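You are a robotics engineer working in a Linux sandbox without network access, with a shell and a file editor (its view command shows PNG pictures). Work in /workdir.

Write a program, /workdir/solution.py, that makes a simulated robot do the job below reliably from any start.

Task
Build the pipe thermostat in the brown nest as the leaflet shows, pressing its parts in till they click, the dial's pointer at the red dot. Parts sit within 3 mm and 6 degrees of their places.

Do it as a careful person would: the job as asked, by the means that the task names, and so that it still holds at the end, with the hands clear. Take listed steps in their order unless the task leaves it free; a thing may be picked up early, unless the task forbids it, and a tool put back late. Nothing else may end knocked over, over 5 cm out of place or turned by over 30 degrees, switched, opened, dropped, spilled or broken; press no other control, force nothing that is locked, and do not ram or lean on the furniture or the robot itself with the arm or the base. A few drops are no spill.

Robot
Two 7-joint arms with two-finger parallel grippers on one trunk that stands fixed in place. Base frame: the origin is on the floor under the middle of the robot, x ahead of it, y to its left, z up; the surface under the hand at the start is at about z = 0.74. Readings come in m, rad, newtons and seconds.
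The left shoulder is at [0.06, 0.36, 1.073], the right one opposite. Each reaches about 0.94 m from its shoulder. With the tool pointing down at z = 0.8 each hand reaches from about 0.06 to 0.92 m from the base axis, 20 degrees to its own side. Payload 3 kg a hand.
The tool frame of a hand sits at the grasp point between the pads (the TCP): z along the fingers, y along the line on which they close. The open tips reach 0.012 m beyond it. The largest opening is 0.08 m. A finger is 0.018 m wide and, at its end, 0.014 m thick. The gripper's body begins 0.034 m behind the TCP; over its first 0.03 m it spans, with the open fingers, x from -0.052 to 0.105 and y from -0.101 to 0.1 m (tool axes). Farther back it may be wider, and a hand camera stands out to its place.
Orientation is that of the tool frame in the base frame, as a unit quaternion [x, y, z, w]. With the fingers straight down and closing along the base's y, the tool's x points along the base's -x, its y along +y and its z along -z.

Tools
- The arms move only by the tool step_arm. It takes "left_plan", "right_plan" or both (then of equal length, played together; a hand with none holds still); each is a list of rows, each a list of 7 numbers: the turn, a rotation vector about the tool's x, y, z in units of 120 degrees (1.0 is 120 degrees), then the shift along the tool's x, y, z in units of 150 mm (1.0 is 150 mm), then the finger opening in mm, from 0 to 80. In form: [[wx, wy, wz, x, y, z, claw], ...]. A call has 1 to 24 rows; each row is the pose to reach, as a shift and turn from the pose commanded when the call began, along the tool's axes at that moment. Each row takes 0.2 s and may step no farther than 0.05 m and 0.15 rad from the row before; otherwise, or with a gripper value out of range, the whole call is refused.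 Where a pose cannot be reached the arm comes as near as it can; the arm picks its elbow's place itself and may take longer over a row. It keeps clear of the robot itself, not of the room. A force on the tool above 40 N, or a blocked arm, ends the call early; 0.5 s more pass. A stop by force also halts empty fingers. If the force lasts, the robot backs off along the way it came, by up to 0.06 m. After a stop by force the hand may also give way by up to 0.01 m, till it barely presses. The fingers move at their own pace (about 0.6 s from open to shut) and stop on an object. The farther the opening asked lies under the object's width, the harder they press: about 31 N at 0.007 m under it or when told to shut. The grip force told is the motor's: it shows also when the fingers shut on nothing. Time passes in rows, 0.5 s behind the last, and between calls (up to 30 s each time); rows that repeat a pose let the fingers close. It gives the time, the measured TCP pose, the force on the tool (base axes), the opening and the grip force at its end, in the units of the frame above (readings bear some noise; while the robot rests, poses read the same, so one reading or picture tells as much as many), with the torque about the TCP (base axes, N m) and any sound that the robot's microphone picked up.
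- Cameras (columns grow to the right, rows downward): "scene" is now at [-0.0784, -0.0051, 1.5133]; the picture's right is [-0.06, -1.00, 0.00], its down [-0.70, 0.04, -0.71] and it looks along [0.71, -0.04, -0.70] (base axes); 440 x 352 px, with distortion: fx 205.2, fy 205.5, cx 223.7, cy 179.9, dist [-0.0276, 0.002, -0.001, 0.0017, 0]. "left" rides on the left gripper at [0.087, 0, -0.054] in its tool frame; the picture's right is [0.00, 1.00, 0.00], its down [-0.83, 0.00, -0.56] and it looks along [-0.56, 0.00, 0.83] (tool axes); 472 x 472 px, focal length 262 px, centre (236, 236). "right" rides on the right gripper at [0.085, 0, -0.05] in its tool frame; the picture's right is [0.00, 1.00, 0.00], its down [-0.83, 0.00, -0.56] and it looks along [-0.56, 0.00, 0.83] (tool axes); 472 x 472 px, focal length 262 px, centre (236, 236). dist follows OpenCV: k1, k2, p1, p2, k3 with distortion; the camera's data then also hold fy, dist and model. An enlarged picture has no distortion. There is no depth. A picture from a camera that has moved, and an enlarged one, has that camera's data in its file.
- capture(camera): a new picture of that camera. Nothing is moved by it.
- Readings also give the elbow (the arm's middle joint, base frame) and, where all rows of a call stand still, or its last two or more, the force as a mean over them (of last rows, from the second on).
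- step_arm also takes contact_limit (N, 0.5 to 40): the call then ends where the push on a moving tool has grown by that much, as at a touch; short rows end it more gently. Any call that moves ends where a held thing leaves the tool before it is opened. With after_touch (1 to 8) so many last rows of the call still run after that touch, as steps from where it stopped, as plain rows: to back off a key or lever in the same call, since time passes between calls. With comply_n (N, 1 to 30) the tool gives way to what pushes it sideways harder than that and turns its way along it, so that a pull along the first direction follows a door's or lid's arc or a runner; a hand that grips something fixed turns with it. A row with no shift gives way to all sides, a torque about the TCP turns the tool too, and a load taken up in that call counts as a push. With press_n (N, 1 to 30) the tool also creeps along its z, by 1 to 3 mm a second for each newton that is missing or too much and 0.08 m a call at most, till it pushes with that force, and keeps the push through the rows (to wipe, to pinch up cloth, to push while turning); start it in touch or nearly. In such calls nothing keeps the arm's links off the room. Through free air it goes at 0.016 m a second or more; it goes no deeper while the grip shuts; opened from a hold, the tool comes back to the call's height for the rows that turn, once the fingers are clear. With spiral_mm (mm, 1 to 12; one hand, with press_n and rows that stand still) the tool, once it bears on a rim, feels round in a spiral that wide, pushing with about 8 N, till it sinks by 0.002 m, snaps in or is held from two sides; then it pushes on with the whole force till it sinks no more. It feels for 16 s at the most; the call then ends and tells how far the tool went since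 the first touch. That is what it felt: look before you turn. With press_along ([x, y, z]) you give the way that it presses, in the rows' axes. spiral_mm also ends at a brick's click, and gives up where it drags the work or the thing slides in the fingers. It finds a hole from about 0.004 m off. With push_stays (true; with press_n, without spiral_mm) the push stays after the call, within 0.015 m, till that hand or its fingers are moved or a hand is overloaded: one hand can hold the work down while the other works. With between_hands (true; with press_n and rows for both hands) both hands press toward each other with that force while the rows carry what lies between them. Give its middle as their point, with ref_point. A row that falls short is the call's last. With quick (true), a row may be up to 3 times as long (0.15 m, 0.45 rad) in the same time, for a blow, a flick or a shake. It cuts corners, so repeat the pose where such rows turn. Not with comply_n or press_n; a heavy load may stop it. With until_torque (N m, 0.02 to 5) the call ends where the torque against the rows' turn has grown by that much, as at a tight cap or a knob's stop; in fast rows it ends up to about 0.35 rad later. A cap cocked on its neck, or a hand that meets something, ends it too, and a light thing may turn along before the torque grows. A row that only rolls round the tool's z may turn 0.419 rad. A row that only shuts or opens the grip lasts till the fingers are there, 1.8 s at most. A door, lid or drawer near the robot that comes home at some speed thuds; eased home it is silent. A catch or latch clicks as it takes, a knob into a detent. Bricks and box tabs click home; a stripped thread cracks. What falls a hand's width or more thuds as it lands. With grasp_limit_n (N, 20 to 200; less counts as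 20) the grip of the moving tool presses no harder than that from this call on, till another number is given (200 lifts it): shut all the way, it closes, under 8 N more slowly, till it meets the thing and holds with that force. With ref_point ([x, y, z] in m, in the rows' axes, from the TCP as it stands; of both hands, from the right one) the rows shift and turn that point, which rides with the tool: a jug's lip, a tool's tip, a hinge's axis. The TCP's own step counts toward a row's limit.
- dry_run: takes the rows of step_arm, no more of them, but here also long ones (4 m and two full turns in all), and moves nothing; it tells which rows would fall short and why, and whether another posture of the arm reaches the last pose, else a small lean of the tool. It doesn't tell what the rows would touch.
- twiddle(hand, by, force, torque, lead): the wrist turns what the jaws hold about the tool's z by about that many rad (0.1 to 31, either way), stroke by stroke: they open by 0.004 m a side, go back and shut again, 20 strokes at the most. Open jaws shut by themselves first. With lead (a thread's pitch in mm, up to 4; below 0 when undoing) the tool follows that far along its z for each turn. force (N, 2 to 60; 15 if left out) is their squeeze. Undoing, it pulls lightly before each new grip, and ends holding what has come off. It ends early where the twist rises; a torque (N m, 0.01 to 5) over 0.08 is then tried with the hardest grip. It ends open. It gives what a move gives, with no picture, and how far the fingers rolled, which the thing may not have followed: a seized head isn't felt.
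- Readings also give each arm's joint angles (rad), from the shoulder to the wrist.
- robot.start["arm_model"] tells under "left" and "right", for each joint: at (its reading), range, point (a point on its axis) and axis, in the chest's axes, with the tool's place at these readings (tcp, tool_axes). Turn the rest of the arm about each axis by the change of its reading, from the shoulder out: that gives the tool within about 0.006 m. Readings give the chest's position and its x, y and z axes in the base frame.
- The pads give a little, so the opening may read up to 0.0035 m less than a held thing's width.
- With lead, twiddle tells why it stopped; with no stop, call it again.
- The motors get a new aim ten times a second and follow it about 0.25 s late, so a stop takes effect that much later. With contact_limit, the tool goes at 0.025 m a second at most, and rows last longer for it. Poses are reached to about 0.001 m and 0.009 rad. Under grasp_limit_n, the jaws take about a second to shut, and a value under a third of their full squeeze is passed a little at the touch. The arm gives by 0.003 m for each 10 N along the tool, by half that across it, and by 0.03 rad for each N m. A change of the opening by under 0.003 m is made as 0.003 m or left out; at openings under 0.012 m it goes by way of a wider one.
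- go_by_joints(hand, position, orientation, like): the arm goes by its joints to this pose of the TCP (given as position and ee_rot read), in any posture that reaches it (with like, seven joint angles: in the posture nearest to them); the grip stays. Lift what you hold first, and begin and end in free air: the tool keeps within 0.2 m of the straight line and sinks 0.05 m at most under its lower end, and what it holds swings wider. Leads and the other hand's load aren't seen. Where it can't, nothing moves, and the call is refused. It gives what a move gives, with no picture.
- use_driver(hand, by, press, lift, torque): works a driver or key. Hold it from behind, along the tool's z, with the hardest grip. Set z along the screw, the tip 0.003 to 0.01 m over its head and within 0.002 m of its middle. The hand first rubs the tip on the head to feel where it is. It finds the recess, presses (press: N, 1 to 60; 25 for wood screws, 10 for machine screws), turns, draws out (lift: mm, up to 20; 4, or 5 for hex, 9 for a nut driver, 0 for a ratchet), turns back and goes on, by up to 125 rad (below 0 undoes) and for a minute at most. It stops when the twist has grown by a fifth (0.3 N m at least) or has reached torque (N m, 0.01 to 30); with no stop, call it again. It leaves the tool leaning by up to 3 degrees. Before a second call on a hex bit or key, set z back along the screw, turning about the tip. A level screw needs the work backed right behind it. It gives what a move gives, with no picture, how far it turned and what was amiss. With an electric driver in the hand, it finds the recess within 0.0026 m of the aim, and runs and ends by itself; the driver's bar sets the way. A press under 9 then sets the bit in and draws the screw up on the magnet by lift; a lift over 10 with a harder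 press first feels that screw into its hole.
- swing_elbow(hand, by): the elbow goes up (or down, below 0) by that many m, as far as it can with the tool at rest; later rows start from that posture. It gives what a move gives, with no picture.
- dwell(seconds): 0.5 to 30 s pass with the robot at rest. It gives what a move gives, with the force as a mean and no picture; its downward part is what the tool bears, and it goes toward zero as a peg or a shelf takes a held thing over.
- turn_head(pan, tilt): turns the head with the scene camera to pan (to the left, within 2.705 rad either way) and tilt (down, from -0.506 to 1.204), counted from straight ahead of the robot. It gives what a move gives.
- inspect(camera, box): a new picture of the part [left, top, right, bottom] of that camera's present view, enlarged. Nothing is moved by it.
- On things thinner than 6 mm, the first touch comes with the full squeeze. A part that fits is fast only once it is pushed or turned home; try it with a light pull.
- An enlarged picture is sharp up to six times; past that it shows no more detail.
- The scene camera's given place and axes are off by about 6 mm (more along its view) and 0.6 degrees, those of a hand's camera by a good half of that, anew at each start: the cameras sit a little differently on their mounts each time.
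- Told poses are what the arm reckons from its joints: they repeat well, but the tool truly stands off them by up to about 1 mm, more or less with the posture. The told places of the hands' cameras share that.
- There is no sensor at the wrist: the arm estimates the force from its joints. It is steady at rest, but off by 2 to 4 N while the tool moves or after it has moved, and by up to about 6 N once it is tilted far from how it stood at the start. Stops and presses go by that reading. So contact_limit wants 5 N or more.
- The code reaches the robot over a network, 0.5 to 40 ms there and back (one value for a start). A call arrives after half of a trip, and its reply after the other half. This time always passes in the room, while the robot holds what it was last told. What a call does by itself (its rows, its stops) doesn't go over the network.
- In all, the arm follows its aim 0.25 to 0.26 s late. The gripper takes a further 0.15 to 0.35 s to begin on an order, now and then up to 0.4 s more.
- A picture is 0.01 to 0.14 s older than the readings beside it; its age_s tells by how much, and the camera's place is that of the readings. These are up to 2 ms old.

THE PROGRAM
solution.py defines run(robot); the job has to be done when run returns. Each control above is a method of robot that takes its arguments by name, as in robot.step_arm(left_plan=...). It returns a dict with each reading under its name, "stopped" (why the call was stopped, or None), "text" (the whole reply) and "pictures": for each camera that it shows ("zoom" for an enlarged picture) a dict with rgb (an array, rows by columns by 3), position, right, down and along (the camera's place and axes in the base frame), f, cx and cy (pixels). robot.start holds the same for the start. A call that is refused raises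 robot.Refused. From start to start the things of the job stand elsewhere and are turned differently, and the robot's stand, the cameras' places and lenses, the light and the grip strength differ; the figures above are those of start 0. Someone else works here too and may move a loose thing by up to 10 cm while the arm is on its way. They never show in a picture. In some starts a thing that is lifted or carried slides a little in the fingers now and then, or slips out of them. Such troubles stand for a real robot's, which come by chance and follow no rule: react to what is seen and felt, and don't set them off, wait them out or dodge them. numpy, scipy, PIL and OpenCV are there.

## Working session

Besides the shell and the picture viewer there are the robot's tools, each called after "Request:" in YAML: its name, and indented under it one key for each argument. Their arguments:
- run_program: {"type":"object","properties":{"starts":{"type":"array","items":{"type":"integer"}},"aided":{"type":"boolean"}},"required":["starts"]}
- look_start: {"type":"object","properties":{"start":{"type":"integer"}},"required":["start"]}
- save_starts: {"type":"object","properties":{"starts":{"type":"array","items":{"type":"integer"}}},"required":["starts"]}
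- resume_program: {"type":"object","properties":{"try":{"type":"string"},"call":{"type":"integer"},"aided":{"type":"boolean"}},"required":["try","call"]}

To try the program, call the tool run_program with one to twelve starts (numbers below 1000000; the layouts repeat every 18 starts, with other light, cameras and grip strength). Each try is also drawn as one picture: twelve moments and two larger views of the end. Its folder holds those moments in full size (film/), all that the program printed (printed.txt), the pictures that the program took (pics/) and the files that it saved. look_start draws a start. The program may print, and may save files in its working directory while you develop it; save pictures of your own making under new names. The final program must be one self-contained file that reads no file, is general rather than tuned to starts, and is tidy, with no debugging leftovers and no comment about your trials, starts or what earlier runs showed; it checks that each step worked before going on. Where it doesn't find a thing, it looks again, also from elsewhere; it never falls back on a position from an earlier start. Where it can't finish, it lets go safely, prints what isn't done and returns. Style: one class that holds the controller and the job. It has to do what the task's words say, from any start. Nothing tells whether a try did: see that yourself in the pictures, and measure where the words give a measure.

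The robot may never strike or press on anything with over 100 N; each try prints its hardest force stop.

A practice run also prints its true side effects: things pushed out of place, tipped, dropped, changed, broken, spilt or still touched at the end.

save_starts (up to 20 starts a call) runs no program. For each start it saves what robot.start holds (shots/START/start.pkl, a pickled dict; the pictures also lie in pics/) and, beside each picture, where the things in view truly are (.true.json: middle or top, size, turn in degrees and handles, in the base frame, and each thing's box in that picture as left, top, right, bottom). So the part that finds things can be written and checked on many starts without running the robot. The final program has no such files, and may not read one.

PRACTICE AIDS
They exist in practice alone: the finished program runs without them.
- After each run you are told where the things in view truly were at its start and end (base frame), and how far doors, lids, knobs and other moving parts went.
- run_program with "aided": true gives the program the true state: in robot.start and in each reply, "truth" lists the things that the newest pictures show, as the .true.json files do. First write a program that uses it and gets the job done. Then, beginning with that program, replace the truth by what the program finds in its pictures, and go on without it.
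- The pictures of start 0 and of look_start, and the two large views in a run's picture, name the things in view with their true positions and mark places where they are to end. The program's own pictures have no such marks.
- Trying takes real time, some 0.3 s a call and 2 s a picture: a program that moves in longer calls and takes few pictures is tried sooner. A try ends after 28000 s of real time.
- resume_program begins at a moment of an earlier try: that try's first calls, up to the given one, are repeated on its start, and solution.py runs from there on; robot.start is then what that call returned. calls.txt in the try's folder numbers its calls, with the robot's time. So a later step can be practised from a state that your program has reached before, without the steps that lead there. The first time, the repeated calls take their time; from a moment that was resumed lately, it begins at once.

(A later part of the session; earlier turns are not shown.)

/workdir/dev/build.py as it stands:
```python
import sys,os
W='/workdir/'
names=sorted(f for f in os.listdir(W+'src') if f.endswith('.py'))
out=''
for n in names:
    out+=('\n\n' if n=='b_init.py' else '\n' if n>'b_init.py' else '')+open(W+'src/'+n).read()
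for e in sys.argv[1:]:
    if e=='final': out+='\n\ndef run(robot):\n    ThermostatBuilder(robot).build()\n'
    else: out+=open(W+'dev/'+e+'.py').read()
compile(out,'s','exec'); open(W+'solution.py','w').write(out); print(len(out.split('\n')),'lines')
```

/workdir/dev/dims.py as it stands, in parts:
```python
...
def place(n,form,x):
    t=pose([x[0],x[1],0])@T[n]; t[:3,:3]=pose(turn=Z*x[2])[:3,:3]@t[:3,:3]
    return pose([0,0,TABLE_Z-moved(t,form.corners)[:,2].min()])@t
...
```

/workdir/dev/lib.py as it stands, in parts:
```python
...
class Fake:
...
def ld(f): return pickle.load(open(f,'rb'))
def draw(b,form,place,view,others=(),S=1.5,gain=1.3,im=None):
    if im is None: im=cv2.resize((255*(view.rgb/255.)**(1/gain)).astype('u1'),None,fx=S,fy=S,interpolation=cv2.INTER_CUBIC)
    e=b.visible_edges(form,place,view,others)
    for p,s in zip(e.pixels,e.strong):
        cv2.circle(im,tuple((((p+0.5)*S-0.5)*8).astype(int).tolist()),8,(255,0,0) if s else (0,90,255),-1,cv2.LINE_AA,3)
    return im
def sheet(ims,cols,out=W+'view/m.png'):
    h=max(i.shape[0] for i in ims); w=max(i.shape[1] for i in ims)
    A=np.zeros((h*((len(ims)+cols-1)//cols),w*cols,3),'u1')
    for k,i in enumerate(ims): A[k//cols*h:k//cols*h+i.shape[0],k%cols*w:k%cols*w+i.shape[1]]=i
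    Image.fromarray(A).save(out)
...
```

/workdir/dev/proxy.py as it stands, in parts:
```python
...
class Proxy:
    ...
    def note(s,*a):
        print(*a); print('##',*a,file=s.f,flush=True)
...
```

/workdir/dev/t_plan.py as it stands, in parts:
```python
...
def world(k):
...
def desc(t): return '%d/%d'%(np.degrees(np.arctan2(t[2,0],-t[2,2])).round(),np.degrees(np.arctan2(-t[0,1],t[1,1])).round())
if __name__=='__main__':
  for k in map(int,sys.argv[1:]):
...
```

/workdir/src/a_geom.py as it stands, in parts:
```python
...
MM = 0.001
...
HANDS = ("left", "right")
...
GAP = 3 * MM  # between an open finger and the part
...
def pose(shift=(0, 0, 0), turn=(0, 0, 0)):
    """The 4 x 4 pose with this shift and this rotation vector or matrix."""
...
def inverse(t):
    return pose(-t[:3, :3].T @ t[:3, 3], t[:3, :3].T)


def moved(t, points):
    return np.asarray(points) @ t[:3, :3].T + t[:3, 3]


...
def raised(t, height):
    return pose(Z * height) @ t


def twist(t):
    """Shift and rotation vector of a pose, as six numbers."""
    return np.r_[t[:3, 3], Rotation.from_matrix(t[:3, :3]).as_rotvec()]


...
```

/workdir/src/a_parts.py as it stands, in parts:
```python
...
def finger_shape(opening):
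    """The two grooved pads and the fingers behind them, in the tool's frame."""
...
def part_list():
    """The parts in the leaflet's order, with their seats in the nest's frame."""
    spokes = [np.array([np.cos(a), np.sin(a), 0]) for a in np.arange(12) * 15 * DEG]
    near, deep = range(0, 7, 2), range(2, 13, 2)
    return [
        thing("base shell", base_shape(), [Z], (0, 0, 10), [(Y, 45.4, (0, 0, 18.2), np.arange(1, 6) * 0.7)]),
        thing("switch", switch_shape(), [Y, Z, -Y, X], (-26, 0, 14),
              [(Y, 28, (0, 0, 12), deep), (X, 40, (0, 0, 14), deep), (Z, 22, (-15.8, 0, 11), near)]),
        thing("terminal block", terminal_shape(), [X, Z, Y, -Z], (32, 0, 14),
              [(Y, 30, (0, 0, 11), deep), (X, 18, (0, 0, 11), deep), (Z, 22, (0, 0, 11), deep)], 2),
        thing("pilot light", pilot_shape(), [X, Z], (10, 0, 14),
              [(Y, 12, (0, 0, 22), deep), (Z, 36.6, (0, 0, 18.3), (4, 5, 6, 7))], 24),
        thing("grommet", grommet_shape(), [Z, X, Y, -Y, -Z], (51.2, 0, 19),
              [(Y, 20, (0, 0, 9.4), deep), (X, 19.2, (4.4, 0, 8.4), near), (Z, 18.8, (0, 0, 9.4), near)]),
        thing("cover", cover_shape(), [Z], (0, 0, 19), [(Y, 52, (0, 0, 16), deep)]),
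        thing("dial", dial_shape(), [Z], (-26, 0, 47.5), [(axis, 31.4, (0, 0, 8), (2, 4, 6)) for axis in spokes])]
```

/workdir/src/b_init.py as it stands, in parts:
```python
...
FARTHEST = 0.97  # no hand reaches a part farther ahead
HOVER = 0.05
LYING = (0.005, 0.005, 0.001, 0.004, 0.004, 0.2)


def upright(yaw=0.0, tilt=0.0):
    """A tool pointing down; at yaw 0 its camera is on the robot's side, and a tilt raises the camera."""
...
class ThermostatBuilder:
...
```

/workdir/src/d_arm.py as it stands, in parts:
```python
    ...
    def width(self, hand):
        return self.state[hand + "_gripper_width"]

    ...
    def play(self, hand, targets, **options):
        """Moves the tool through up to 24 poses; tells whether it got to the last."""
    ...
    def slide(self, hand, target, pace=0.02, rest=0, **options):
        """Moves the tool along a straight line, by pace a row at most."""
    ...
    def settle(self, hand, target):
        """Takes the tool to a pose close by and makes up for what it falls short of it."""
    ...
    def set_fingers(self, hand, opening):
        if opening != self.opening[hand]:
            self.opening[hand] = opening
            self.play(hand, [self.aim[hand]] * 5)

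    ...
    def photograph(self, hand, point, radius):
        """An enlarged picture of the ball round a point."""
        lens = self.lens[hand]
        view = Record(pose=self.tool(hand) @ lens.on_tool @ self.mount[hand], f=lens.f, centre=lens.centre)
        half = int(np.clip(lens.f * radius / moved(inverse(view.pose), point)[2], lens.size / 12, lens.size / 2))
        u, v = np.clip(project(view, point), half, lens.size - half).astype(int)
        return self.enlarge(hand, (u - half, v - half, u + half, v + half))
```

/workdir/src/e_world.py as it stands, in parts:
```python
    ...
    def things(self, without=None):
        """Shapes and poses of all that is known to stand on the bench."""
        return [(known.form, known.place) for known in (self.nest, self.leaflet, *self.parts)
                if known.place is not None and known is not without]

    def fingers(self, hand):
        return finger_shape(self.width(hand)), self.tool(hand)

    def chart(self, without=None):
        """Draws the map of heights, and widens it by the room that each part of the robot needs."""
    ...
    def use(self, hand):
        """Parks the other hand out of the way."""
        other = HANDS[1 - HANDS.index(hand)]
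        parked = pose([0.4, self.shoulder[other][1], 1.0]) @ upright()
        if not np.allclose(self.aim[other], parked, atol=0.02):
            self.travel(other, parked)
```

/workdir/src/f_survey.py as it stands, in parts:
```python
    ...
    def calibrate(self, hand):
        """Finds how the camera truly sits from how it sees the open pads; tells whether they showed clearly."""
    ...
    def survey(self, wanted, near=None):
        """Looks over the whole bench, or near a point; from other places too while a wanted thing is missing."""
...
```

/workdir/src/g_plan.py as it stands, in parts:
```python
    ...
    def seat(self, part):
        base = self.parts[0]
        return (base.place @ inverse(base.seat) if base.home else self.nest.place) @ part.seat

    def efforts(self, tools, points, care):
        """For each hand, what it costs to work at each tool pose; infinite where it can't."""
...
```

```bash
cd /workdir && python - <<'E'
def sub(f,a,b):
    t=open(f).read(); assert t.count(a)==1,(f,a,t.count(a)); open(f,'w').write(t.replace(a,b))
sub('src/a_parts.py','(X, 18, (0, 0, 11), deep)','(X, 18, (0, 0, 11), range(2, 15, 2))')
sub('src/b_init.py','HOVER = 0.05\n','HOVER, LOW = 0.05, 0.015\n')
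sub('src/b_init.py','LYING = (0.005, 0.005, 0.001, 0.004, 0.004, 0.2)\n','''LYING = (0.005, 0.005, 0.001, 0.004, 0.004, 0.2)
HELD = (0.002, 0.0005, 0.001, 0.01, 0.08, 0.015)
FIXED = (0.002, 0.002, 0.001, 0.004, 0.004, 0.02)
''')
E
cat > src/h_job.py <<'E'
    # ----------------------------------------------------------------------------- handling

    def look_again(self, hand, part):
        """Refits a part on the bench from close by; tells whether it lies about as it was thought to."""
        where = moved(part.place, part.form.middle)
        view = self.photograph(hand, where, part.form.radius + 0.015)
        others = [self.fingers(hand), *self.things(without=part)]
        same = self.fit(part.form, part.place, [view], np.eye(3), LYING, others, (4, 2.5, 1.5, 0.8, 0.5, 0.5))
        found = same
        if same.support < 0.9:
            found = max(same, self.recognise(part, view, where, 0.015, others),
                        key=lambda item: item.support + 0.05 * (item is same))
        part.place, part.support = found.place if found.support > 0.55 else None, found.support
        return found is same and part.place is not None

    def pick(self, part, move):
        """Takes a part off the bench; tells whether the hand holds it."""
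        hand = move.hand
        self.use(hand)
        self.set_fingers(hand, move.width + 2 * GAP)
        self.chart()
        if not self.travel(hand, raised(part.place @ move.grip, HOVER)) or not self.look_again(hand, part):
            return False
        target = part.place @ move.grip
        self.settle(hand, raised(target, 0.03))
        if self.slide(hand, raised(self.aim[hand], -0.03), 0.004, contact_limit=8):
            self.set_fingers(hand, 0)
            if abs(self.width(hand) - move.width) < 3 * MM:
                self.load = Record(hand=hand, part=part, pose=inverse(move.grip), move=move)
                part.place = None
                self.slide(hand, raised(target, HOVER), 0.01)
                return self.refit_load()
            self.set_fingers(hand, move.width + 2 * GAP)
        self.slide(hand, raised(target, HOVER), 0.01)
        return False

    def refit_load(self):
        """Finds how the held part sits between the pads; tells whether it is still there."""
        load = self.load
        form, tool = load.part.form, self.tool(load.hand)
        view = self.photograph(load.hand, moved(tool @ load.pose, form.middle), form.radius + 0.008)
        others = [self.fingers(load.hand), *self.things()]
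        found = self.fit(form, tool @ load.pose, [view], tool[:3, :3], HELD, others)
        load.pose = inverse(tool) @ found.place
        return found.support > 0.4

    def destination(self):
        """Where the held part goes next, given how it sits in the hand."""
        load, part = self.load, self.load.part
        self.chart()
        ends = [Record(place=end.place @ turn, seat=end.seat, remaining=end.remaining)
                for end in load.move.ends for turn in part.alike]
        places = np.array([end.place for end in ends])
        care = np.array([3.0 if end.seat else 0.3 for end in ends])
        costs = self.efforts(places @ load.move.grip, load.move.points, care)[HANDS.index(load.hand)]
        return ends[np.argmin(costs + [end.remaining for end in ends])]

    def let_go(self):
        load, self.load = self.load, None
        load.part.place = self.tool(load.hand) @ load.pose
        self.set_fingers(load.hand, load.move.width + 2 * GAP)
        self.slide(load.hand, raised(self.aim[load.hand], HOVER), 0.008)

    def put_down(self, place):
        load = self.load
        self.travel(load.hand, raised(place @ inverse(load.pose), HOVER))
        self.refit_load()
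        target = place @ inverse(load.pose)
        self.settle(load.hand, raised(target, 0.012))
        self.slide(load.hand, raised(self.aim[load.hand], -0.0125), 0.0015, contact_limit=6)
        self.let_go()
        load.part.place = place

    def refit_fixed(self, hand, anchor):
        """Refits the nest or a seated part, and moves all that is built along with it."""
        view = self.photograph(hand, moved(anchor.place, anchor.form.middle), anchor.form.radius + 0.005)
        others = [self.fingers(hand), *self.things(without=anchor)]
        if self.load is not None:
            others.append((self.load.part.form, self.tool(hand) @ self.load.pose))
        found = self.fit(anchor.form, anchor.place, [view], np.eye(3), FIXED, others, (4, 2.5, 1.5, 0.8, 0.5, 0.4))
        change = found.place @ inverse(anchor.place)
        for built in (self.nest, *[part for part in self.parts if part.home]):
            built.place = change @ built.place
        return found.support > 0.4

    def insert(self, place):
        load, hand, part = self.load, self.load.hand, self.load.part
        turn = inverse(self.seat(part)) @ place
        anchor = self.parts[0] if self.parts[0].home else self.nest
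        if self.parts[5].home:
            anchor = self.parts[5]
        self.travel(hand, raised(place @ inverse(load.pose), HOVER))
        for height in (LOW, LOW):
            self.refit_load()
            self.refit_fixed(hand, anchor)
            target = self.seat(part) @ turn @ inverse(load.pose)
            self.slide(hand, raised(target, height), 0.005, contact_limit=8)
            self.settle(hand, raised(target, height))
        self.slide(hand, raised(self.aim[hand], -LOW - 0.003), 0.001, contact_limit=6)
        self.press(hand)
        self.let_go()
        part.home = True

    def press(self, hand):
        along = (-self.aim[hand][2, :3]).tolist()
        for force in (6, 12, 20, 28):
            self.play(hand, [self.aim[hand]] * 6, press_n=force, press_along=along)

    # ------------------------------------------------------------------------------ the job

    def install(self, part):
        for _ in range(8):
            if part.place is None:
                self.survey([part])
            move = self.plan(part)
            if self.pick(part, move):
                end = self.destination()
                if end.seat:
                    return self.insert(end.place)
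                self.put_down(end.place)

    def build(self):
        for hand in HANDS:
            self.calibrate(hand)
        self.survey([self.nest, self.leaflet, *self.parts])
        for part in self.parts:
            self.install(part)
E
cat > dev/exp4.py <<'E'
import traceback, copy
def six(t): return np.round(twist(t)*[1000,1000,1000,57.3,57.3,57.3],2).tolist()
class Dev(ThermostatBuilder):
    k=0; tag=''
    def nm(s,form):
        return next((p.name for p in (s.nest,s.leaflet,*s.parts) if p.form is form),'fingers')
    def fit(s,form,place,views,axes,spread,others=(),reaches=(2.5, 1.5, 0.8, 0.5, 0.5),prior=None):
        r=ThermostatBuilder.fit(s,form,place,views,axes,spread,others,reaches,prior)
        if s.tag:
            f=pose(moved(place,form.middle),axes); name=f'fit{s.robot.n:03d}_{s.k}'; s.k+=1
            s.robot.note(name,s.tag,s.nm(form),'s%.2f n%d'%(r.support,r.seen),six(inverse(f)@r.place@inverse(place)@f))
            pickle.dump(dict(tag=s.tag,name=s.nm(form),place=place,view=views[0],axes=axes,spread=spread,others=[(s.nm(o),p) for o,p in others],widths={h:s.width(h) for h in HANDS},tools={h:s.tool(h) for h in HANDS},found=r),open(name+'.pkl','wb'))
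        return r
    def recognise(s,sought,view,where,radius,others,enough=1.0):
        tag,s.tag=s.tag,''
        r=ThermostatBuilder.recognise(s,sought,view,where,radius,others,enough); s.tag=tag
        s.robot.note('rec',sought.name,np.round(where,3),round(radius,3),'%.2f'%r.support); return r
    def plan(s,part,*a,**k):
        m=ThermostatBuilder.plan(s,part,*a,**k)
        if m is None: s.robot.note('plan',part.name,'NONE'); return m
        t=part.place@m.grip
        s.robot.note('plan',part.name,m.hand,'w%.0f tilt %.0f yaw %.0f cost %.2f'%(m.width*1000,np.degrees(np.arctan2(t[2,0],-t[2,2])),np.degrees(np.arctan2(-t[0,1],t[1,1])),m.cost),'seat' if m.ends[0].seat else 'bench'); return m
    def travel(s,hand,target,*a,**k):
        r=ThermostatBuilder.travel(s,hand,target,*a,**k)
        if not r: s.robot.note('TRAVEL FAILED',hand,six(target))
        return r
    def let_go(s,*a,**k):
        p=s.load.part; ThermostatBuilder.let_go(s,*a,**k)
        if p.place is not None: s.robot.note('let go',p.name,'in nest frame',six(inverse(s.nest.place)@p.place))
def tagged(name):
    def f(s,*a,**k):
        tag,s.tag=s.tag,name
        try: return getattr(ThermostatBuilder,name)(s,*a,**k)
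        finally: s.tag=tag
    setattr(Dev,name,f)
for n in ('look_again','refit_load','refit_fixed','seated'): tagged(n)
def run(robot):
    robot=Proxy(robot); robot.note=lambda *a: print('##',*a,file=robot.f,flush=True); s=Dev(robot); t=time.time()
    try: s.build()
    except Exception: print(traceback.format_exc()[-900:])
    print('home',[int(p.home) for p in s.parts],'%.0fs'%(time.time()-t))
E
python dev/build.py proxy exp4
```

```text
1190 lines
```

Request:
run_program:
  starts: [18]
  aided: true

```text
start 18: the program ran to its end; ended at 476 s after 335 calls; force stops 0; side effects: none; picture: runs/015_start18/film.png
truly, at the start (base frame, m): black base shell middle [0.733, 0.208, 0.748], turned -167.0 degrees; brown bimetal switch middle [0.844, 0.358, 0.754], turned -146.0 degrees; white terminal block middle [0.64, -0.034, 0.749], turned -127.0 degrees; orange pilot light middle [0.58, -0.018, 0.746], turned -158.0 degrees; black cable grommet middle [0.663, -0.148, 0.749], turned 65.0 degrees; cream cover middle [0.8, -0.394, 0.754], turned -23.0 degrees; black dial middle [0.737, -0.225, 0.747], turned 12.0 degrees
truly, at the end (base frame, m): black base shell middle [0.77, -0.021, 0.758], turned -90.0 degrees; brown bimetal switch middle [0.77, 0.008, 0.775], turned -90.0 degrees; white terminal block middle [0.77, -0.048, 0.765], turned 90.0 degrees; orange pilot light middle [0.77, -0.026, 0.773], turned -89.0 degrees; black cable grommet middle [0.77, -0.071, 0.769], turned -90.0 degrees; cream cover middle [0.77, -0.016, 0.773], turned -90.0 degrees; black dial middle [0.77, 0.01, 0.795], turned -92.0 degrees; leaflet middle [0.976, -0.033, 0.873], turned -108.0 degrees
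home [1, 1, 1, 1, 1, 1, 1] 420s
```

View /workdir/runs/015_start18/film.png

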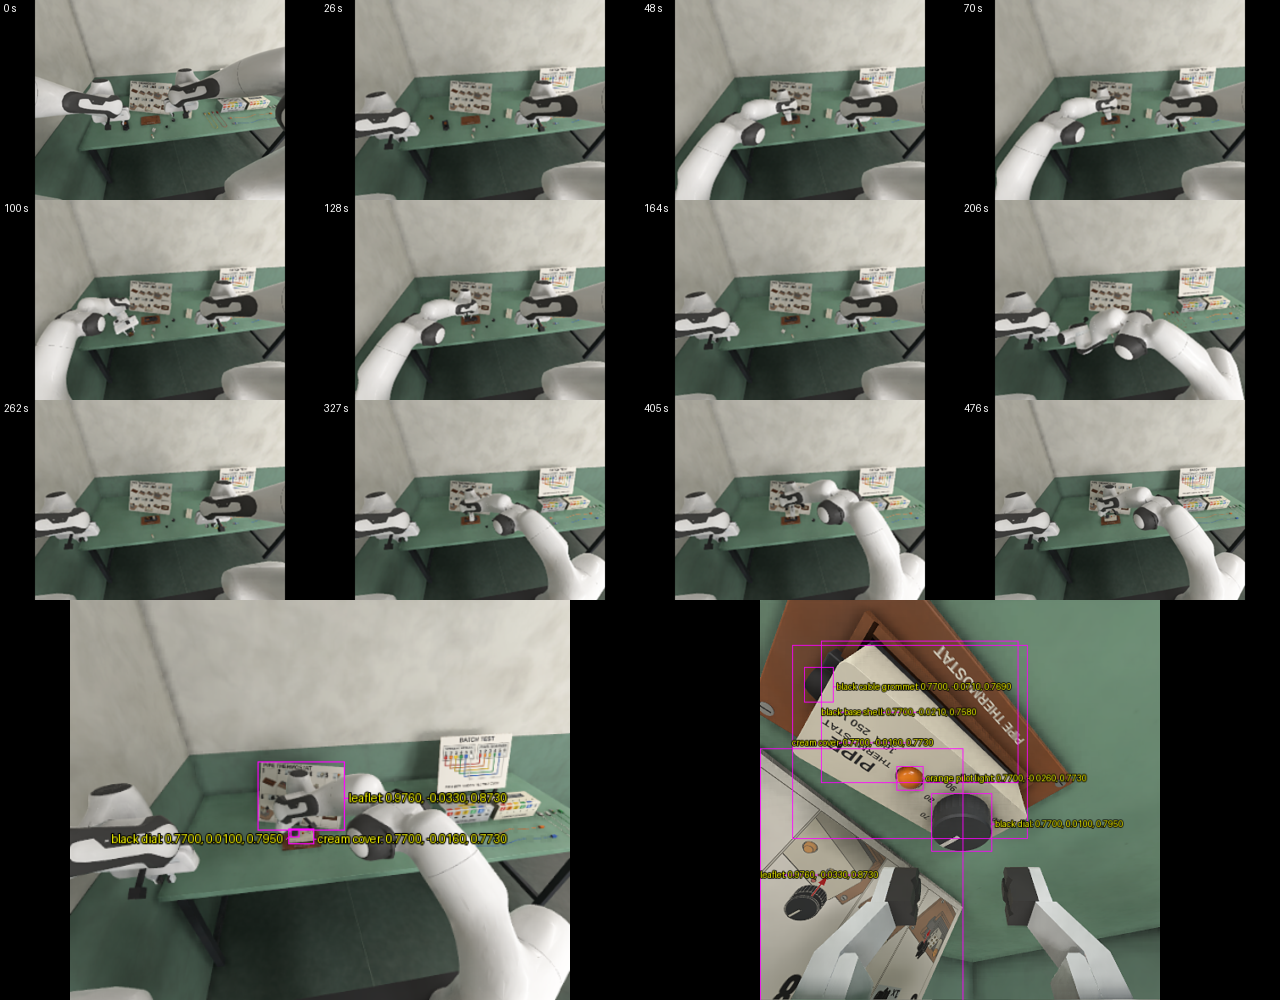

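```bash
cd /workdir; grep -E '^##|press_n|contact_limit.*(stopp|touch|sound|click)' runs/015_start18/log.txt | grep -v '## rec' | sed -e "s/step_arm {'\(left\|right\)_plan': //" -e "s/'press_along': \[[^]]*\]//" -e "s/last \[0.0, 0.0, 0.0, 0.0, 0.0, 0.0, 0.0\]//" -e 's/-0.0/0/g' | cut -c1-260
```

```text
## plan base shell left w45 tilt 10 yaw 13 cost 0.19 seat
## fit028_0 look_again base shell s0.92 n292 [1.12, -1.07, 0.26, 0.01, 02, 06]
## fit036_1 refit_load base shell s0.98 n249 [0.51, 0.06, 0.14, 0.07, 0.18, 0.02]
## fit038_2 refit_load base shell s0.99 n251 [-0.27, 0.09, 0.8, 07, 01, 01]
## fit039_3 refit_fixed nest s1.00 n213 [0.22, -0.41, 0.18, 06, 01, -0.16]
## fit043_4 refit_load base shell s0.89 n251 [0.08, 07, -0.18, 0.09, 09, 0.05]
## fit044_5 refit_fixed nest s0.97 n242 [0.12, 0.24, -0.1, 0.05, 04, 0.04]
51 '6 rows ', 'press_n': 6, } -> t59.1 [770.7, -14.1, 773.0] F[-5.8, 2.6, 4.3] w44.5 g29 
52 '6 rows ', 'press_n': 12, } -> t60.9 [770.8, -14.1, 772.9] F[-12.8, 7.6, 13.2] w44.5 g29 
53 '6 rows ', 'press_n': 20, } -> t62.6 [770.8, -14.1, 772.7] F[-20.4, 11.3, 23.8] w44.5 g29 
54 '6 rows ', 'press_n': 28, } -> t64.4 [770.9, -13.9, 772.4] F[-17.4, 11.1, 26.5] w44.5 g29 
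## let go base shell in nest frame [-0.4, 0.69, 8.42, 03, 0.34, 0.07]
## plan switch left w40 tilt -35 yaw -56 cost 2.08 bench
## fit059_6 look_again switch s0.91 n282 [-1.52, -0.42, 0.9, 01, 0.0, -0.13]
## fit067_7 refit_load switch s0.87 n193 [0.03, -0.28, -0.36, 0.05, -0.34, 02]
## fit069_8 refit_load switch s0.98 n191 [-0.89, 0.24, 0.34, 06, -0.15, 0.13]
## let go switch in nest frame [-170.28, -148.21, -1.5, 0.25, 0.1, 30.01]
## plan switch left w40 tilt 0 yaw 30 cost 0.41 seat
## fit080_9 look_again switch s0.87 n305 [-0.48, 06, 0.17, 05, 01, -0.11]
## fit085_10 refit_load switch s0.80 n315 [-0.38, 0.1, -0.4, 0.15, 08, 0.19]
## fit087_11 refit_load switch s0.70 n314 [-0.2, 01, -0.14, 0.01, 0.41, -0.16]
## fit088_12 refit_fixed base shell s0.93 n190 [-0.92, -0.32, 1.59, 04, 02, 06]
## fit091_13 refit_load switch s0.64 n315 [0.24, -0.18, -0.26, 02, 07, 0.08]
## fit092_14 refit_fixed base shell s0.89 n105 [0.13, -0.48, 0.15, 03, 0.05, 03]
97 '18 rows last [0.0, 0.0, 0.0, 0.1, -0.1, 18.0, 0.0]', 'contact_limit': 6} -> t128.4 [770.9, 9.8, 787.1] F[0.4, 0.5, -1.7] w39.4 g29 stopped in row 14 (left hand): the force on the tool changed by as much as was asked; the commanded pose now lies on the row'
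98 '6 rows ', 'press_n': 6, } -> t130.2 [771.3, 9.4, 787.0] F[-0.7, 2.4, 5.2] w39.4 g29 
99 '6 rows ', 'press_n': 12, } -> t131.9 [771.8, 9.3, 786.8] F[-3.3, 3.2, 12.2] w39.4 g30 
100 '6 rows ', 'press_n': 20, } -> t133.7 [771.9, 9.2, 786.8] F[-7.2, 5.1, 18.8] w39.4 g29 
101 '6 rows ', 'press_n': 28, } -> t135.4 [772.0, 9.2, 786.7] F[-12.4, 7.6, 27.4] w39.4 g29 
## let go switch in nest frame [-25.26, 3.26, 18.07, 0.62, 0.03, 0.26]
## plan terminal block right w30 tilt -35 yaw 65 cost 2.44 bench
## fit107_15 look_again terminal block s0.03 n400 [-5.82, -0.31, -0.25, 01, 0, -13.34]
## plan terminal block right w30 tilt -35 yaw 65 cost 2.50 bench
## fit121_16 look_again terminal block s1.00 n400 [-0.66, -1.03, 0.04, 04, 0.01, 0.03]
## fit129_17 refit_load terminal block s0.97 n225 [0.5, 0.2, -0.37, 0.11, -1.57, 05]
## fit133_18 refit_load terminal block s0.94 n253 [-0.2, 1.4, 0.9, 0.2, 0.94, 0.44]
## let go terminal block in nest frame [-169.47, -141.95, -1.85, 05, 0.61, -119.79]
## plan terminal block right w18 tilt 0 yaw -120 cost 0.42 seat
## fit145_19 look_again terminal block s0.96 n316 [2.45, 0.39, 0.37, 04, 0.01, 0.23]
## fit152_20 refit_load terminal block s0.77 n283 [02, 1.24, -0.4, 0.18, -0.15, 06]
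## fit156_21 refit_load terminal block s0.86 n286 [0.94, 0.06, 0.45, 07, 01, 0.01]
## fit157_22 refit_fixed base shell s0.55 n114 [0.1, -1.56, -0.89, 09, 0.01, 0.02]
## fit163_23 refit_load terminal block s0.89 n280 [04, 0.41, -0.43, 02, 0.13, 03]
## fit164_24 refit_fixed base shell s0.43 n86 [09, 0.3, 0.16, -0.14, 0.05, 0.07]
170 '18 rows last [0.0, 0.0, 0.0, 0.1, 0, 18.0, 0.0]', 'contact_limit': 6} -> t242.3 [769.6, -47.3, 783.5] F[1.5, 0.3, 1.2] w16.8 g29 stopped in row 18 (right hand): the force on the tool changed by as much as was asked; the commanded pose now lies on the row'
171 '6 rows ', 'press_n': 6, } -> t244.1 [769.6, -47.0, 783.4] F[-2.1, -0.9, 7.6] w16.8 g29 
172 '6 rows ', 'press_n': 12, } -> t245.8 [769.6, -47.0, 783.3] F[-4.1, -0.4, 12.3] w16.8 g28 
173 '6 rows ', 'press_n': 20, } -> t247.6 [769.7, -46.7, 783.1] F[-6.9, -1.4, 19.3] w16.8 g29 
174 '6 rows ', 'press_n': 28, } -> t249.3 [769.5, -47.0, 782.2] F[-16.6, -5.7, 29.9] w16.8 g29 heard: snap
## let go terminal block in nest frame [31.37, 1.06, 12.71, -0.23, 01, -179.89]
## plan pilot light left w12 tilt -30 yaw -158 cost 1.83 bench
## fit180_25 look_again pilot light s0.87 n65 [-1.16, -0.23, -0.44, 04, 0.09, 09]
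## fit188_26 refit_load pilot light s0.73 n42 [1.35, -0.28, -0.6, 06, 2.47, -0.18]
## fit192_27 refit_load pilot light s1.00 n48 [-0.32, 0.08, 03, 0.01, 0.76, 0.05]
## let go pilot light in nest frame [54.91, -172.63, -2.14, -0.38, 0.4, -74.95]
## plan pilot light right w12 tilt 0 yaw 15 cost 0.18 seat
## fit202_28 look_again pilot light s1.00 n71 [-0.71, -0.6, 0.31, 0.04, 0.05, -0.5]
## fit210_29 refit_load pilot light s0.85 n71 [0.26, -0.47, -0.1, 0.31, -0.13, 01]
## fit212_30 refit_load pilot light s0.81 n79 [0.42, 0.94, 05, 05, 0.16, 0.01]
## fit213_31 refit_fixed base shell s0.86 n179 [-0.4, 1.08, 0.27, 02, 0.01, 0.07]
## fit219_32 refit_load pilot light s0.76 n65 [0.1, 0.2, 03, 07, -0.14, 0.0]
## fit220_33 refit_fixed base shell s0.83 n160 [-0.13, -0.1, 05, 02, 01, 0.02]
226 '18 rows last [0.0, 0.0, 0.0, -0.1, -0.1, 18.0, 0.0]', 'contact_limit': 6} -> t326.7 [770.4, -25.2, 782.6] F[0.7, 0.5, 1.2] w12.1 g29 stopped in row 18 (right hand): the force on the tool changed by as much as was asked; the commanded pose now lies on the 
227 '6 rows ', 'press_n': 6, } -> t328.4 [770.5, -24.9, 782.5] F[1.0, 0.3, 5.9] w12.1 g29 
228 '6 rows ', 'press_n': 12, } -> t330.2 [770.6, -25.0, 782.4] F[-1.1, 0.0, 11.9] w12.1 g29 
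229 '6 rows ', 'press_n': 20, } -> t331.9 [770.9, -25.0, 782.3] F[-5.0, -1.9, 18.5] w12.1 g29 
230 '6 rows ', 'press_n': 28, } -> t333.7 [771.0, -25.3, 781.5] F[-12.1, -4.9, 27.4] w12.1 g29 heard: snap
## let go pilot light in nest frame [9.64, 1.58, 12.68, 0.26, 0.35, 0.04]
## plan grommet right w20 tilt 10 yaw 65 cost 0.44 seat
## fit237_34 look_again grommet s1.00 n164 [-1.24, -0.28, 0.55, 0.0, 0.03, 0.01]
## fit245_35 refit_load grommet s0.98 n80 [0.14, 0.23, -0.63, 0.05, 0.75, 01]
## fit247_36 refit_load grommet s0.99 n76 [-2.23, 0.46, -0.39, 0.01, -0.16, 0.07]
## fit248_37 refit_fixed base shell s0.51 n194 [0.94, 1.14, 2.15, 0.03, 06, 0.08]
## fit251_38 refit_load grommet s0.97 n51 [0.1, 04, 0.18, 0.07, 03, 0]
## fit252_39 refit_fixed base shell s0.62 n189 [0.49, -0.96, -2.34, 0.0, 0, 05]
258 '18 rows last [0.0, 0, 0.0, -2.9, 0, 17.8, 0.0]', 'contact_limit': 6} -> t368.3 [770.2, -67.0, 786.7] F[0.2, 0.4, 1.4] w19.5 g29 stopped in row 12 (right hand): the force on the tool changed by as much as was asked; the commanded pose now lies on the row's
259 '6 rows ', 'press_n': 6, } -> t370.1 [770.6, -66.7, 781.0] F[-1.0, 0.1, 5.0] w19.5 g29 
260 '6 rows ', 'press_n': 12, } -> t371.8 [770.8, -66.6, 780.8] F[-2.3, 0.6, 11.7] w19.5 g29 
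261 '6 rows ', 'press_n': 20, } -> t373.6 [770.7, -66.5, 779.8] F[-7.1, -0.6, 19.5] w19.5 g29 heard: snap
262 '6 rows ', 'press_n': 28, } -> t375.3 [770.7, -66.4, 779.8] F[-11.9, -2.5, 27.6] w19.5 g29 
## let go grommet in nest frame [50.44, 1.15, 18.09, 0.2, 0.34, 0.03]
## plan cover right w52 tilt -0 yaw 157 cost 0.17 seat
## fit269_40 look_again cover s0.94 n274 [-0.5, -2.49, -0.29, 07, -0.1, 0.02]
## fit277_41 refit_load cover s0.87 n272 [0.03, 1.99, -0.94, 0, -0.18, 0.18]
## fit281_42 refit_load cover s0.87 n270 [0.79, -1.47, 0.18, 0.05, 0, 04]
## fit282_43 refit_fixed base shell s0.79 n56 [-1.55, -0.58, 0.28, 05, 0.01, 08]
## fit288_44 refit_load cover s0.91 n258 [-0.18, 0.31, -0.18, 0.14, -0.13, 0.02]
## fit289_45 refit_fixed base shell s0.79 n35 [-0.47, 0.23, -0.15, 01, 0, 09]
295 '18 rows last [0, 0.0, 0.0, 0, -0.1, 18.0, 0.0]', 'contact_limit': 6} -> t419.6 [770.8, -15.0, 783.2] F[-1.2, 0.3, 1.6] w51.5 g29 stopped in row 18 (right hand): the force on the tool changed by as much as was asked; the commanded pose now lies on the row'
296 '6 rows ', 'press_n': 6, } -> t421.3 [770.8, -15.0, 783.0] F[-0.9, -0.6, 5.6] w51.5 g29 
297 '6 rows ', 'press_n': 12, } -> t423.1 [770.8, -14.9, 782.9] F[-4.9, -1.0, 12.4] w51.5 g29 
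298 '6 rows ', 'press_n': 20, } -> t424.8 [770.7, -15.2, 781.7] F[-11.1, -6.3, 20.1] w51.5 g29 heard: snap
299 '6 rows ', 'press_n': 28, } -> t426.6 [770.7, -15.2, 781.7] F[-15.7, -8.6, 27.2] w51.5 g29 
## let go cover in nest frame [-0.74, 1.56, 17.79, -0.13, 0.42, 0.1]
## plan dial right w31 tilt -10 yaw 147 cost 0.28 seat
## fit306_46 look_again dial s0.86 n224 [-1.54, -1.5, 0.26, 0.01, 05, 0.64]
## fit314_47 refit_load dial s0.94 n171 [0.66, 1.42, -0.23, 0.05, 0.55, 01]
## fit316_48 refit_load dial s0.93 n165 [-0.47, -1.92, 0.09, 03, -0.35, 0.35]
## fit317_49 refit_fixed cover s0.98 n263 [-0.1, 0.18, 01, 03, 05, 0.15]
## fit323_50 refit_load dial s0.90 n164 [0.05, 0.46, 0.02, 0.02, 0.0, 0.02]
## fit324_51 refit_fixed cover s0.98 n222 [0.05, 0.34, 0.02, 03, 05, 01]
329 '18 rows last [0.0, 0.0, 0, 3.2, 0.0, 17.7, 0.0]', 'contact_limit': 6} -> t464.1 [769.0, 9.6, 806.6] F[-0.9, 0.7, 1.0] w30.4 g29 stopped in row 18 (right hand): the force on the tool changed by as much as was asked; the commanded pose now lies on the row's
330 '6 rows ', 'press_n': 6, } -> t465.9 [769.2, 9.7, 806.4] F[-1.2, 0.3, 5.6] w30.4 g29 
331 '6 rows ', 'press_n': 12, } -> t467.7 [769.7, 9.6, 806.2] F[-0.3, 0.9, 12.0] w30.4 g29 
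332 '6 rows ', 'press_n': 20, } -> t469.4 [769.3, 10.2, 804.1] F[-5.6, -2.4, 19.5] w30.4 g29 heard: snap, snap
333 '6 rows ', 'press_n': 28, } -> t471.2 [769.6, 10.4, 802.6] F[-8.5, -2.1, 27.3] w30.4 g29 
## let go dial in nest frame [-27.32, 2.59, 44.14, 0.6, 0.75, 0.23]
```

```bash
cd /workdir/dev && cat > /tmp/t.py <<'E'
import sys; sys.path.insert(0,'/workdir/dev')
from lib import *
d=W+'runs/015_start18/'
for f in sorted(glob.glob(d+'fit*.pkl')):
    r=ld(f); v=r['view']; h='left' if np.allclose(v.tool,r['tools']['left']) else 'right'
    t=inverse(v.tool)@v.told; T=v.tool
    if r['tag']=='refit_fixed': continue
    print(f[-13:-4],h[0],r['name'][:5],r['tag'][:7],'pos',np.round(T[:3,3],2),'tilt/yaw %4d %4d'%(np.degrees(np.arctan2(T[2,0],-T[2,2])),np.degrees(np.arctan2(-T[0,1],T[1,1]))),np.round(t[:3,3]*1000,2),np.round(twist(t)[3:]*1000-[-468,-468,1520],1),'part in tool',np.round(moved(inverse(T),r['found'].place[:3,3])*1000,1))
E
python /tmp/t.py
```

```text
/fit028_0 l base  look_ag pos [0.74 0.21 0.81] tilt/yaw    9   13 [ 86.75  -0.01 -53.12] [ 1.2 -1.4 -0.9] part in tool [-12.3  -1.8  71.2]
/fit036_1 l base  refit_l pos [0.74 0.21 0.81] tilt/yaw    9   13 [ 86.68   0.21 -53.68] [0.9 0.3 1.3] part in tool [-2.6  0.1 22.5]
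/fit038_2 l base  refit_l pos [ 0.77 -0.01  0.82] tilt/yaw   10   90 [ 86.46   0.2  -52.8 ] [-0.8  0.4  1.2] part in tool [-2.9  0.1 23.3]
/fit043_4 l base  refit_l pos [ 0.77 -0.01  0.79] tilt/yaw   10   90 [ 86.59   0.2  -52.98] [-0.3  0.1  1.9] part in tool [-2.8  0.1 23.1]
/fit059_6 l switc look_ag pos [0.85 0.36 0.81] tilt/yaw  -35  -55 [ 86.97  -0.45 -53.37] [ 0.6 -0.8 -0.2] part in tool [17.5 -2.2 61.1]
/fit067_7 l switc refit_l pos [0.84 0.36 0.81] tilt/yaw  -35  -55 [ 87.06  -0.04 -53.48] [ 1.5 -0.7  1.6] part in tool [-11.5  -0.3  20.6]
/fit069_8 l switc refit_l pos [0.63 0.16 0.81] tilt/yaw   55   29 [ 86.37   0.26 -53.01] [ 0.7 -2.5  1.2] part in tool [-12.4  -0.1  20.9]
/fit080_9 l switc look_ag pos [0.62 0.15 0.82] tilt/yaw    0   30 [ 87.04   0.52 -53.24] [1.9 0.7 1.3] part in tool [ 0.6  0.7 77.1]
fit085_10 l switc refit_l pos [0.62 0.15 0.82] tilt/yaw    0   30 [ 86.94   0.31 -53.08] [ 0.4 -1.2  1.2] part in tool [-0.4  0.  26.6]
fit087_11 l switc refit_l pos [0.77 0.01 0.83] tilt/yaw    0    0 [ 86.61   0.23 -53.33] [ 0.9 -0.3  0.6] part in tool [-0.5  0.  26.5]
fit091_13 l switc refit_l pos [0.77 0.01 0.8 ] tilt/yaw    0    0 [ 86.68  -0.08 -53.52] [0.4 1.3 0.7] part in tool [-0.3 -0.1 26.2]
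fit107_15 r termi look_ag pos [ 0.64 -0.04  0.81] tilt/yaw  -35   64 [ 87.34  -0.5  -54.21] [ 2.2 -0.5 -0.2] part in tool [22.2  2.5 60.6]
fit121_16 r termi look_ag pos [0.64 0.05 0.81] tilt/yaw  -35   65 [ 87.35  -0.49 -54.14] [ 1.6 -0.7 -1.4] part in tool [20.9  0.1 61.3]
fit129_17 r termi refit_l pos [0.63 0.05 0.81] tilt/yaw  -35   65 [ 87.56  -0.37 -54.  ] [ 2.4 -1.6  0.7] part in tool [-8.7  0.2 20.7]
fit133_18 r termi refit_l pos [0.62 0.16 0.81] tilt/yaw   56  149 [ 86.97   0.86 -53.03] [-0.1  0.9  0.4] part in tool [-8.8  1.5 21.7]
fit145_19 r termi look_ag pos [0.63 0.15 0.82] tilt/yaw    0 -119 [ 85.62   0.78 -53.66] [1.3 0.4 2.1] part in tool [ 2.1  2.  76.9]
fit152_20 r termi refit_l pos [0.63 0.15 0.82] tilt/yaw    0 -119 [ 85.84   0.59 -53.85] [-0.1 -0.   1.7] part in tool [-0.   1.2 27.6]
fit156_21 r termi refit_l pos [ 0.77 -0.05  0.83] tilt/yaw    0 -179 [ 86.83   0.65 -53.21] [-1.3 -1.3  2. ] part in tool [ 0.9  1.3 28.1]
fit163_23 r termi refit_l pos [ 0.77 -0.05  0.8 ] tilt/yaw    0 -179 [ 86.62   0.94 -53.69] [-0.6  0.   0.7] part in tool [ 0.9  1.7 27.6]
fit180_25 l pilot look_ag pos [ 0.59 -0.02  0.81] tilt/yaw  -30 -157 [ 86.54   0.01 -53.25] [ 0.7 -0.6  1.1] part in tool [ 5.6  0.2 65.8]
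fit188_26 l pilot refit_l pos [ 0.59 -0.02  0.8 ] tilt/yaw  -30 -157 [ 86.68  -0.1  -53.5 ] [ 1.3 -0.5  1.3] part in tool [-17.3  -0.2  22.1]
fit192_27 l pilot refit_l pos [ 0.59 -0.08  0.82] tilt/yaw   57 -164 [ 86.17  -0.13 -53.45] [-0.7  0.2  1.5] part in tool [-17.5  -0.1  22.2]
fit202_28 r pilot look_ag pos [ 0.6  -0.07  0.82] tilt/yaw    0   14 [ 86.85  -1.19 -53.8 ] [ 1.5 -1.1  0.9] part in tool [ 0.6 -1.3 76.5]
fit210_29 r pilot refit_l pos [ 0.59 -0.07  0.82] tilt/yaw    0   14 [ 87.03  -1.08 -53.6 ] [ 1.7 -0.3  0.2] part in tool [ 0.2 -0.6 26.9]
fit212_30 r pilot refit_l pos [ 0.77 -0.03  0.83] tilt/yaw    0   89 [ 87.68  -0.02 -53.78] [ 1.2 -0.8  1.9] part in tool [ 0.7  0.4 26.9]
fit219_32 r pilot refit_l pos [ 0.77 -0.03  0.8 ] tilt/yaw    0   90 [ 87.67   0.23 -53.77] [ 2.  -0.8  2.6] part in tool [ 0.7  0.6 26.8]
fit237_34 r gromm look_ag pos [ 0.66 -0.15  0.81] tilt/yaw   10   65 [ 87.41  -0.05 -53.17] [-0.4 -0.1  2.1] part in tool [-9.5  1.5 70.3]
fit245_35 r gromm refit_l pos [ 0.66 -0.15  0.81] tilt/yaw    9   65 [ 87.84  -0.53 -53.57] [0.5 0.3 0.5] part in tool [-1.4  0.2 19.6]
fit247_36 r gromm refit_l pos [ 0.77 -0.07  0.83] tilt/yaw    9  -89 [ 85.55  -0.07 -53.75] [-0.7 -0.2  0.8] part in tool [-3.6  0.7 19.2]
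fit251_38 r gromm refit_l pos [ 0.77 -0.07  0.8 ] tilt/yaw    9  -89 [ 85.84  -0.07 -53.71] [-0.  -0.7  0.5] part in tool [-3.5  0.6 19.4]
fit269_40 r cover look_ag pos [ 0.8  -0.39  0.81] tilt/yaw    0  156 [ 86.99   0.96 -53.14] [-0.5  1.1  0.1] part in tool [ 0.7  3.1 73.8]
fit277_41 r cover refit_l pos [ 0.8  -0.4   0.81] tilt/yaw    0  157 [ 87.06   1.28 -53.76] [0.2 1.  2.2] part in tool [-0.   2.  22.1]
fit281_42 r cover refit_l pos [ 0.77 -0.02  0.83] tilt/yaw    0   90 [ 87.83  -0.23 -53.53] [0.5 0.  0.6] part in tool [ 0.8  0.5 22.2]
fit288_44 r cover refit_l pos [ 0.77 -0.02  0.8 ] tilt/yaw    0   90 [ 87.73   0.13 -53.53] [-0.8 -1.7  0.8] part in tool [ 0.6  0.8 22.1]
fit306_46 r dial look_ag pos [ 0.74 -0.23  0.81] tilt/yaw   -9  146 [ 87.2   1.1 -53.6] [ 0.4 -1.2  2.3] part in tool [ 9.1  2.5 66. ]
fit314_47 r dial refit_l pos [ 0.74 -0.23  0.81] tilt/yaw   -9  147 [ 87.43   0.81 -53.68] [ 1.9 -0.2  0.5] part in tool [ 2.1  1.4 16.6]
fit316_48 r dial refit_l pos [0.77 0.01 0.85] tilt/yaw  -10   45 [ 87.25  -0.86 -53.66] [ 1.8 -2.7  4.1] part in tool [ 1.6 -0.5 16.7]
fit323_50 r dial refit_l pos [0.77 0.01 0.82] tilt/yaw  -10   45 [ 87.26  -0.52 -53.64] [ 1.6 -1.7  2.2] part in tool [ 1.7 -0.  16.8]
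```

```bash
cd /workdir/dev && cat > show.py <<'E'
from lib import *
def setup(f):
    r=ld(f); global B
    if 'B' not in globals(): B=ThermostatBuilder(Fake(ld(W+'runs/013_start18/world.pkl')[3]))
    forms={p.name:p.form for p in (B.nest,B.leaflet,*B.parts)}; v=r['view']
    h='left' if np.allclose(v.tool,r['tools']['left']) else 'right'; forms['fingers']=finger_shape(r['widths'][h])
    r['hand']=h; r['form']=forms[r['name']]; r['oth']=[(forms[n],p) for n,p in r['others']]; r['b']=B
    return r
if __name__=='__main__':
    d=glob.glob(W+'runs/'+sys.argv[1]+'*')[0]; ims=[]
    for a in sys.argv[2:]:
        f=glob.glob(f'{d}/fit*_{a}.pkl')[0]; r=setup(f)
        im=draw(r['b'],r['form'],r['found'].place,r['view'],r['oth'],S=float(os.environ.get('S',1.0)),gain=1.6)
        cv2.putText(im,f"{a} {r['tag']} {r['name']} {r['found'].support:.2f}",(4,14),0,0.5,(255,255,0),1); ims.append(im)
    sheet(ims,int(os.environ.get('C',4)))
E
S=1.3 C=3 python show.py 015 13 14 23 24 38 39
```

```text
(no output)
```

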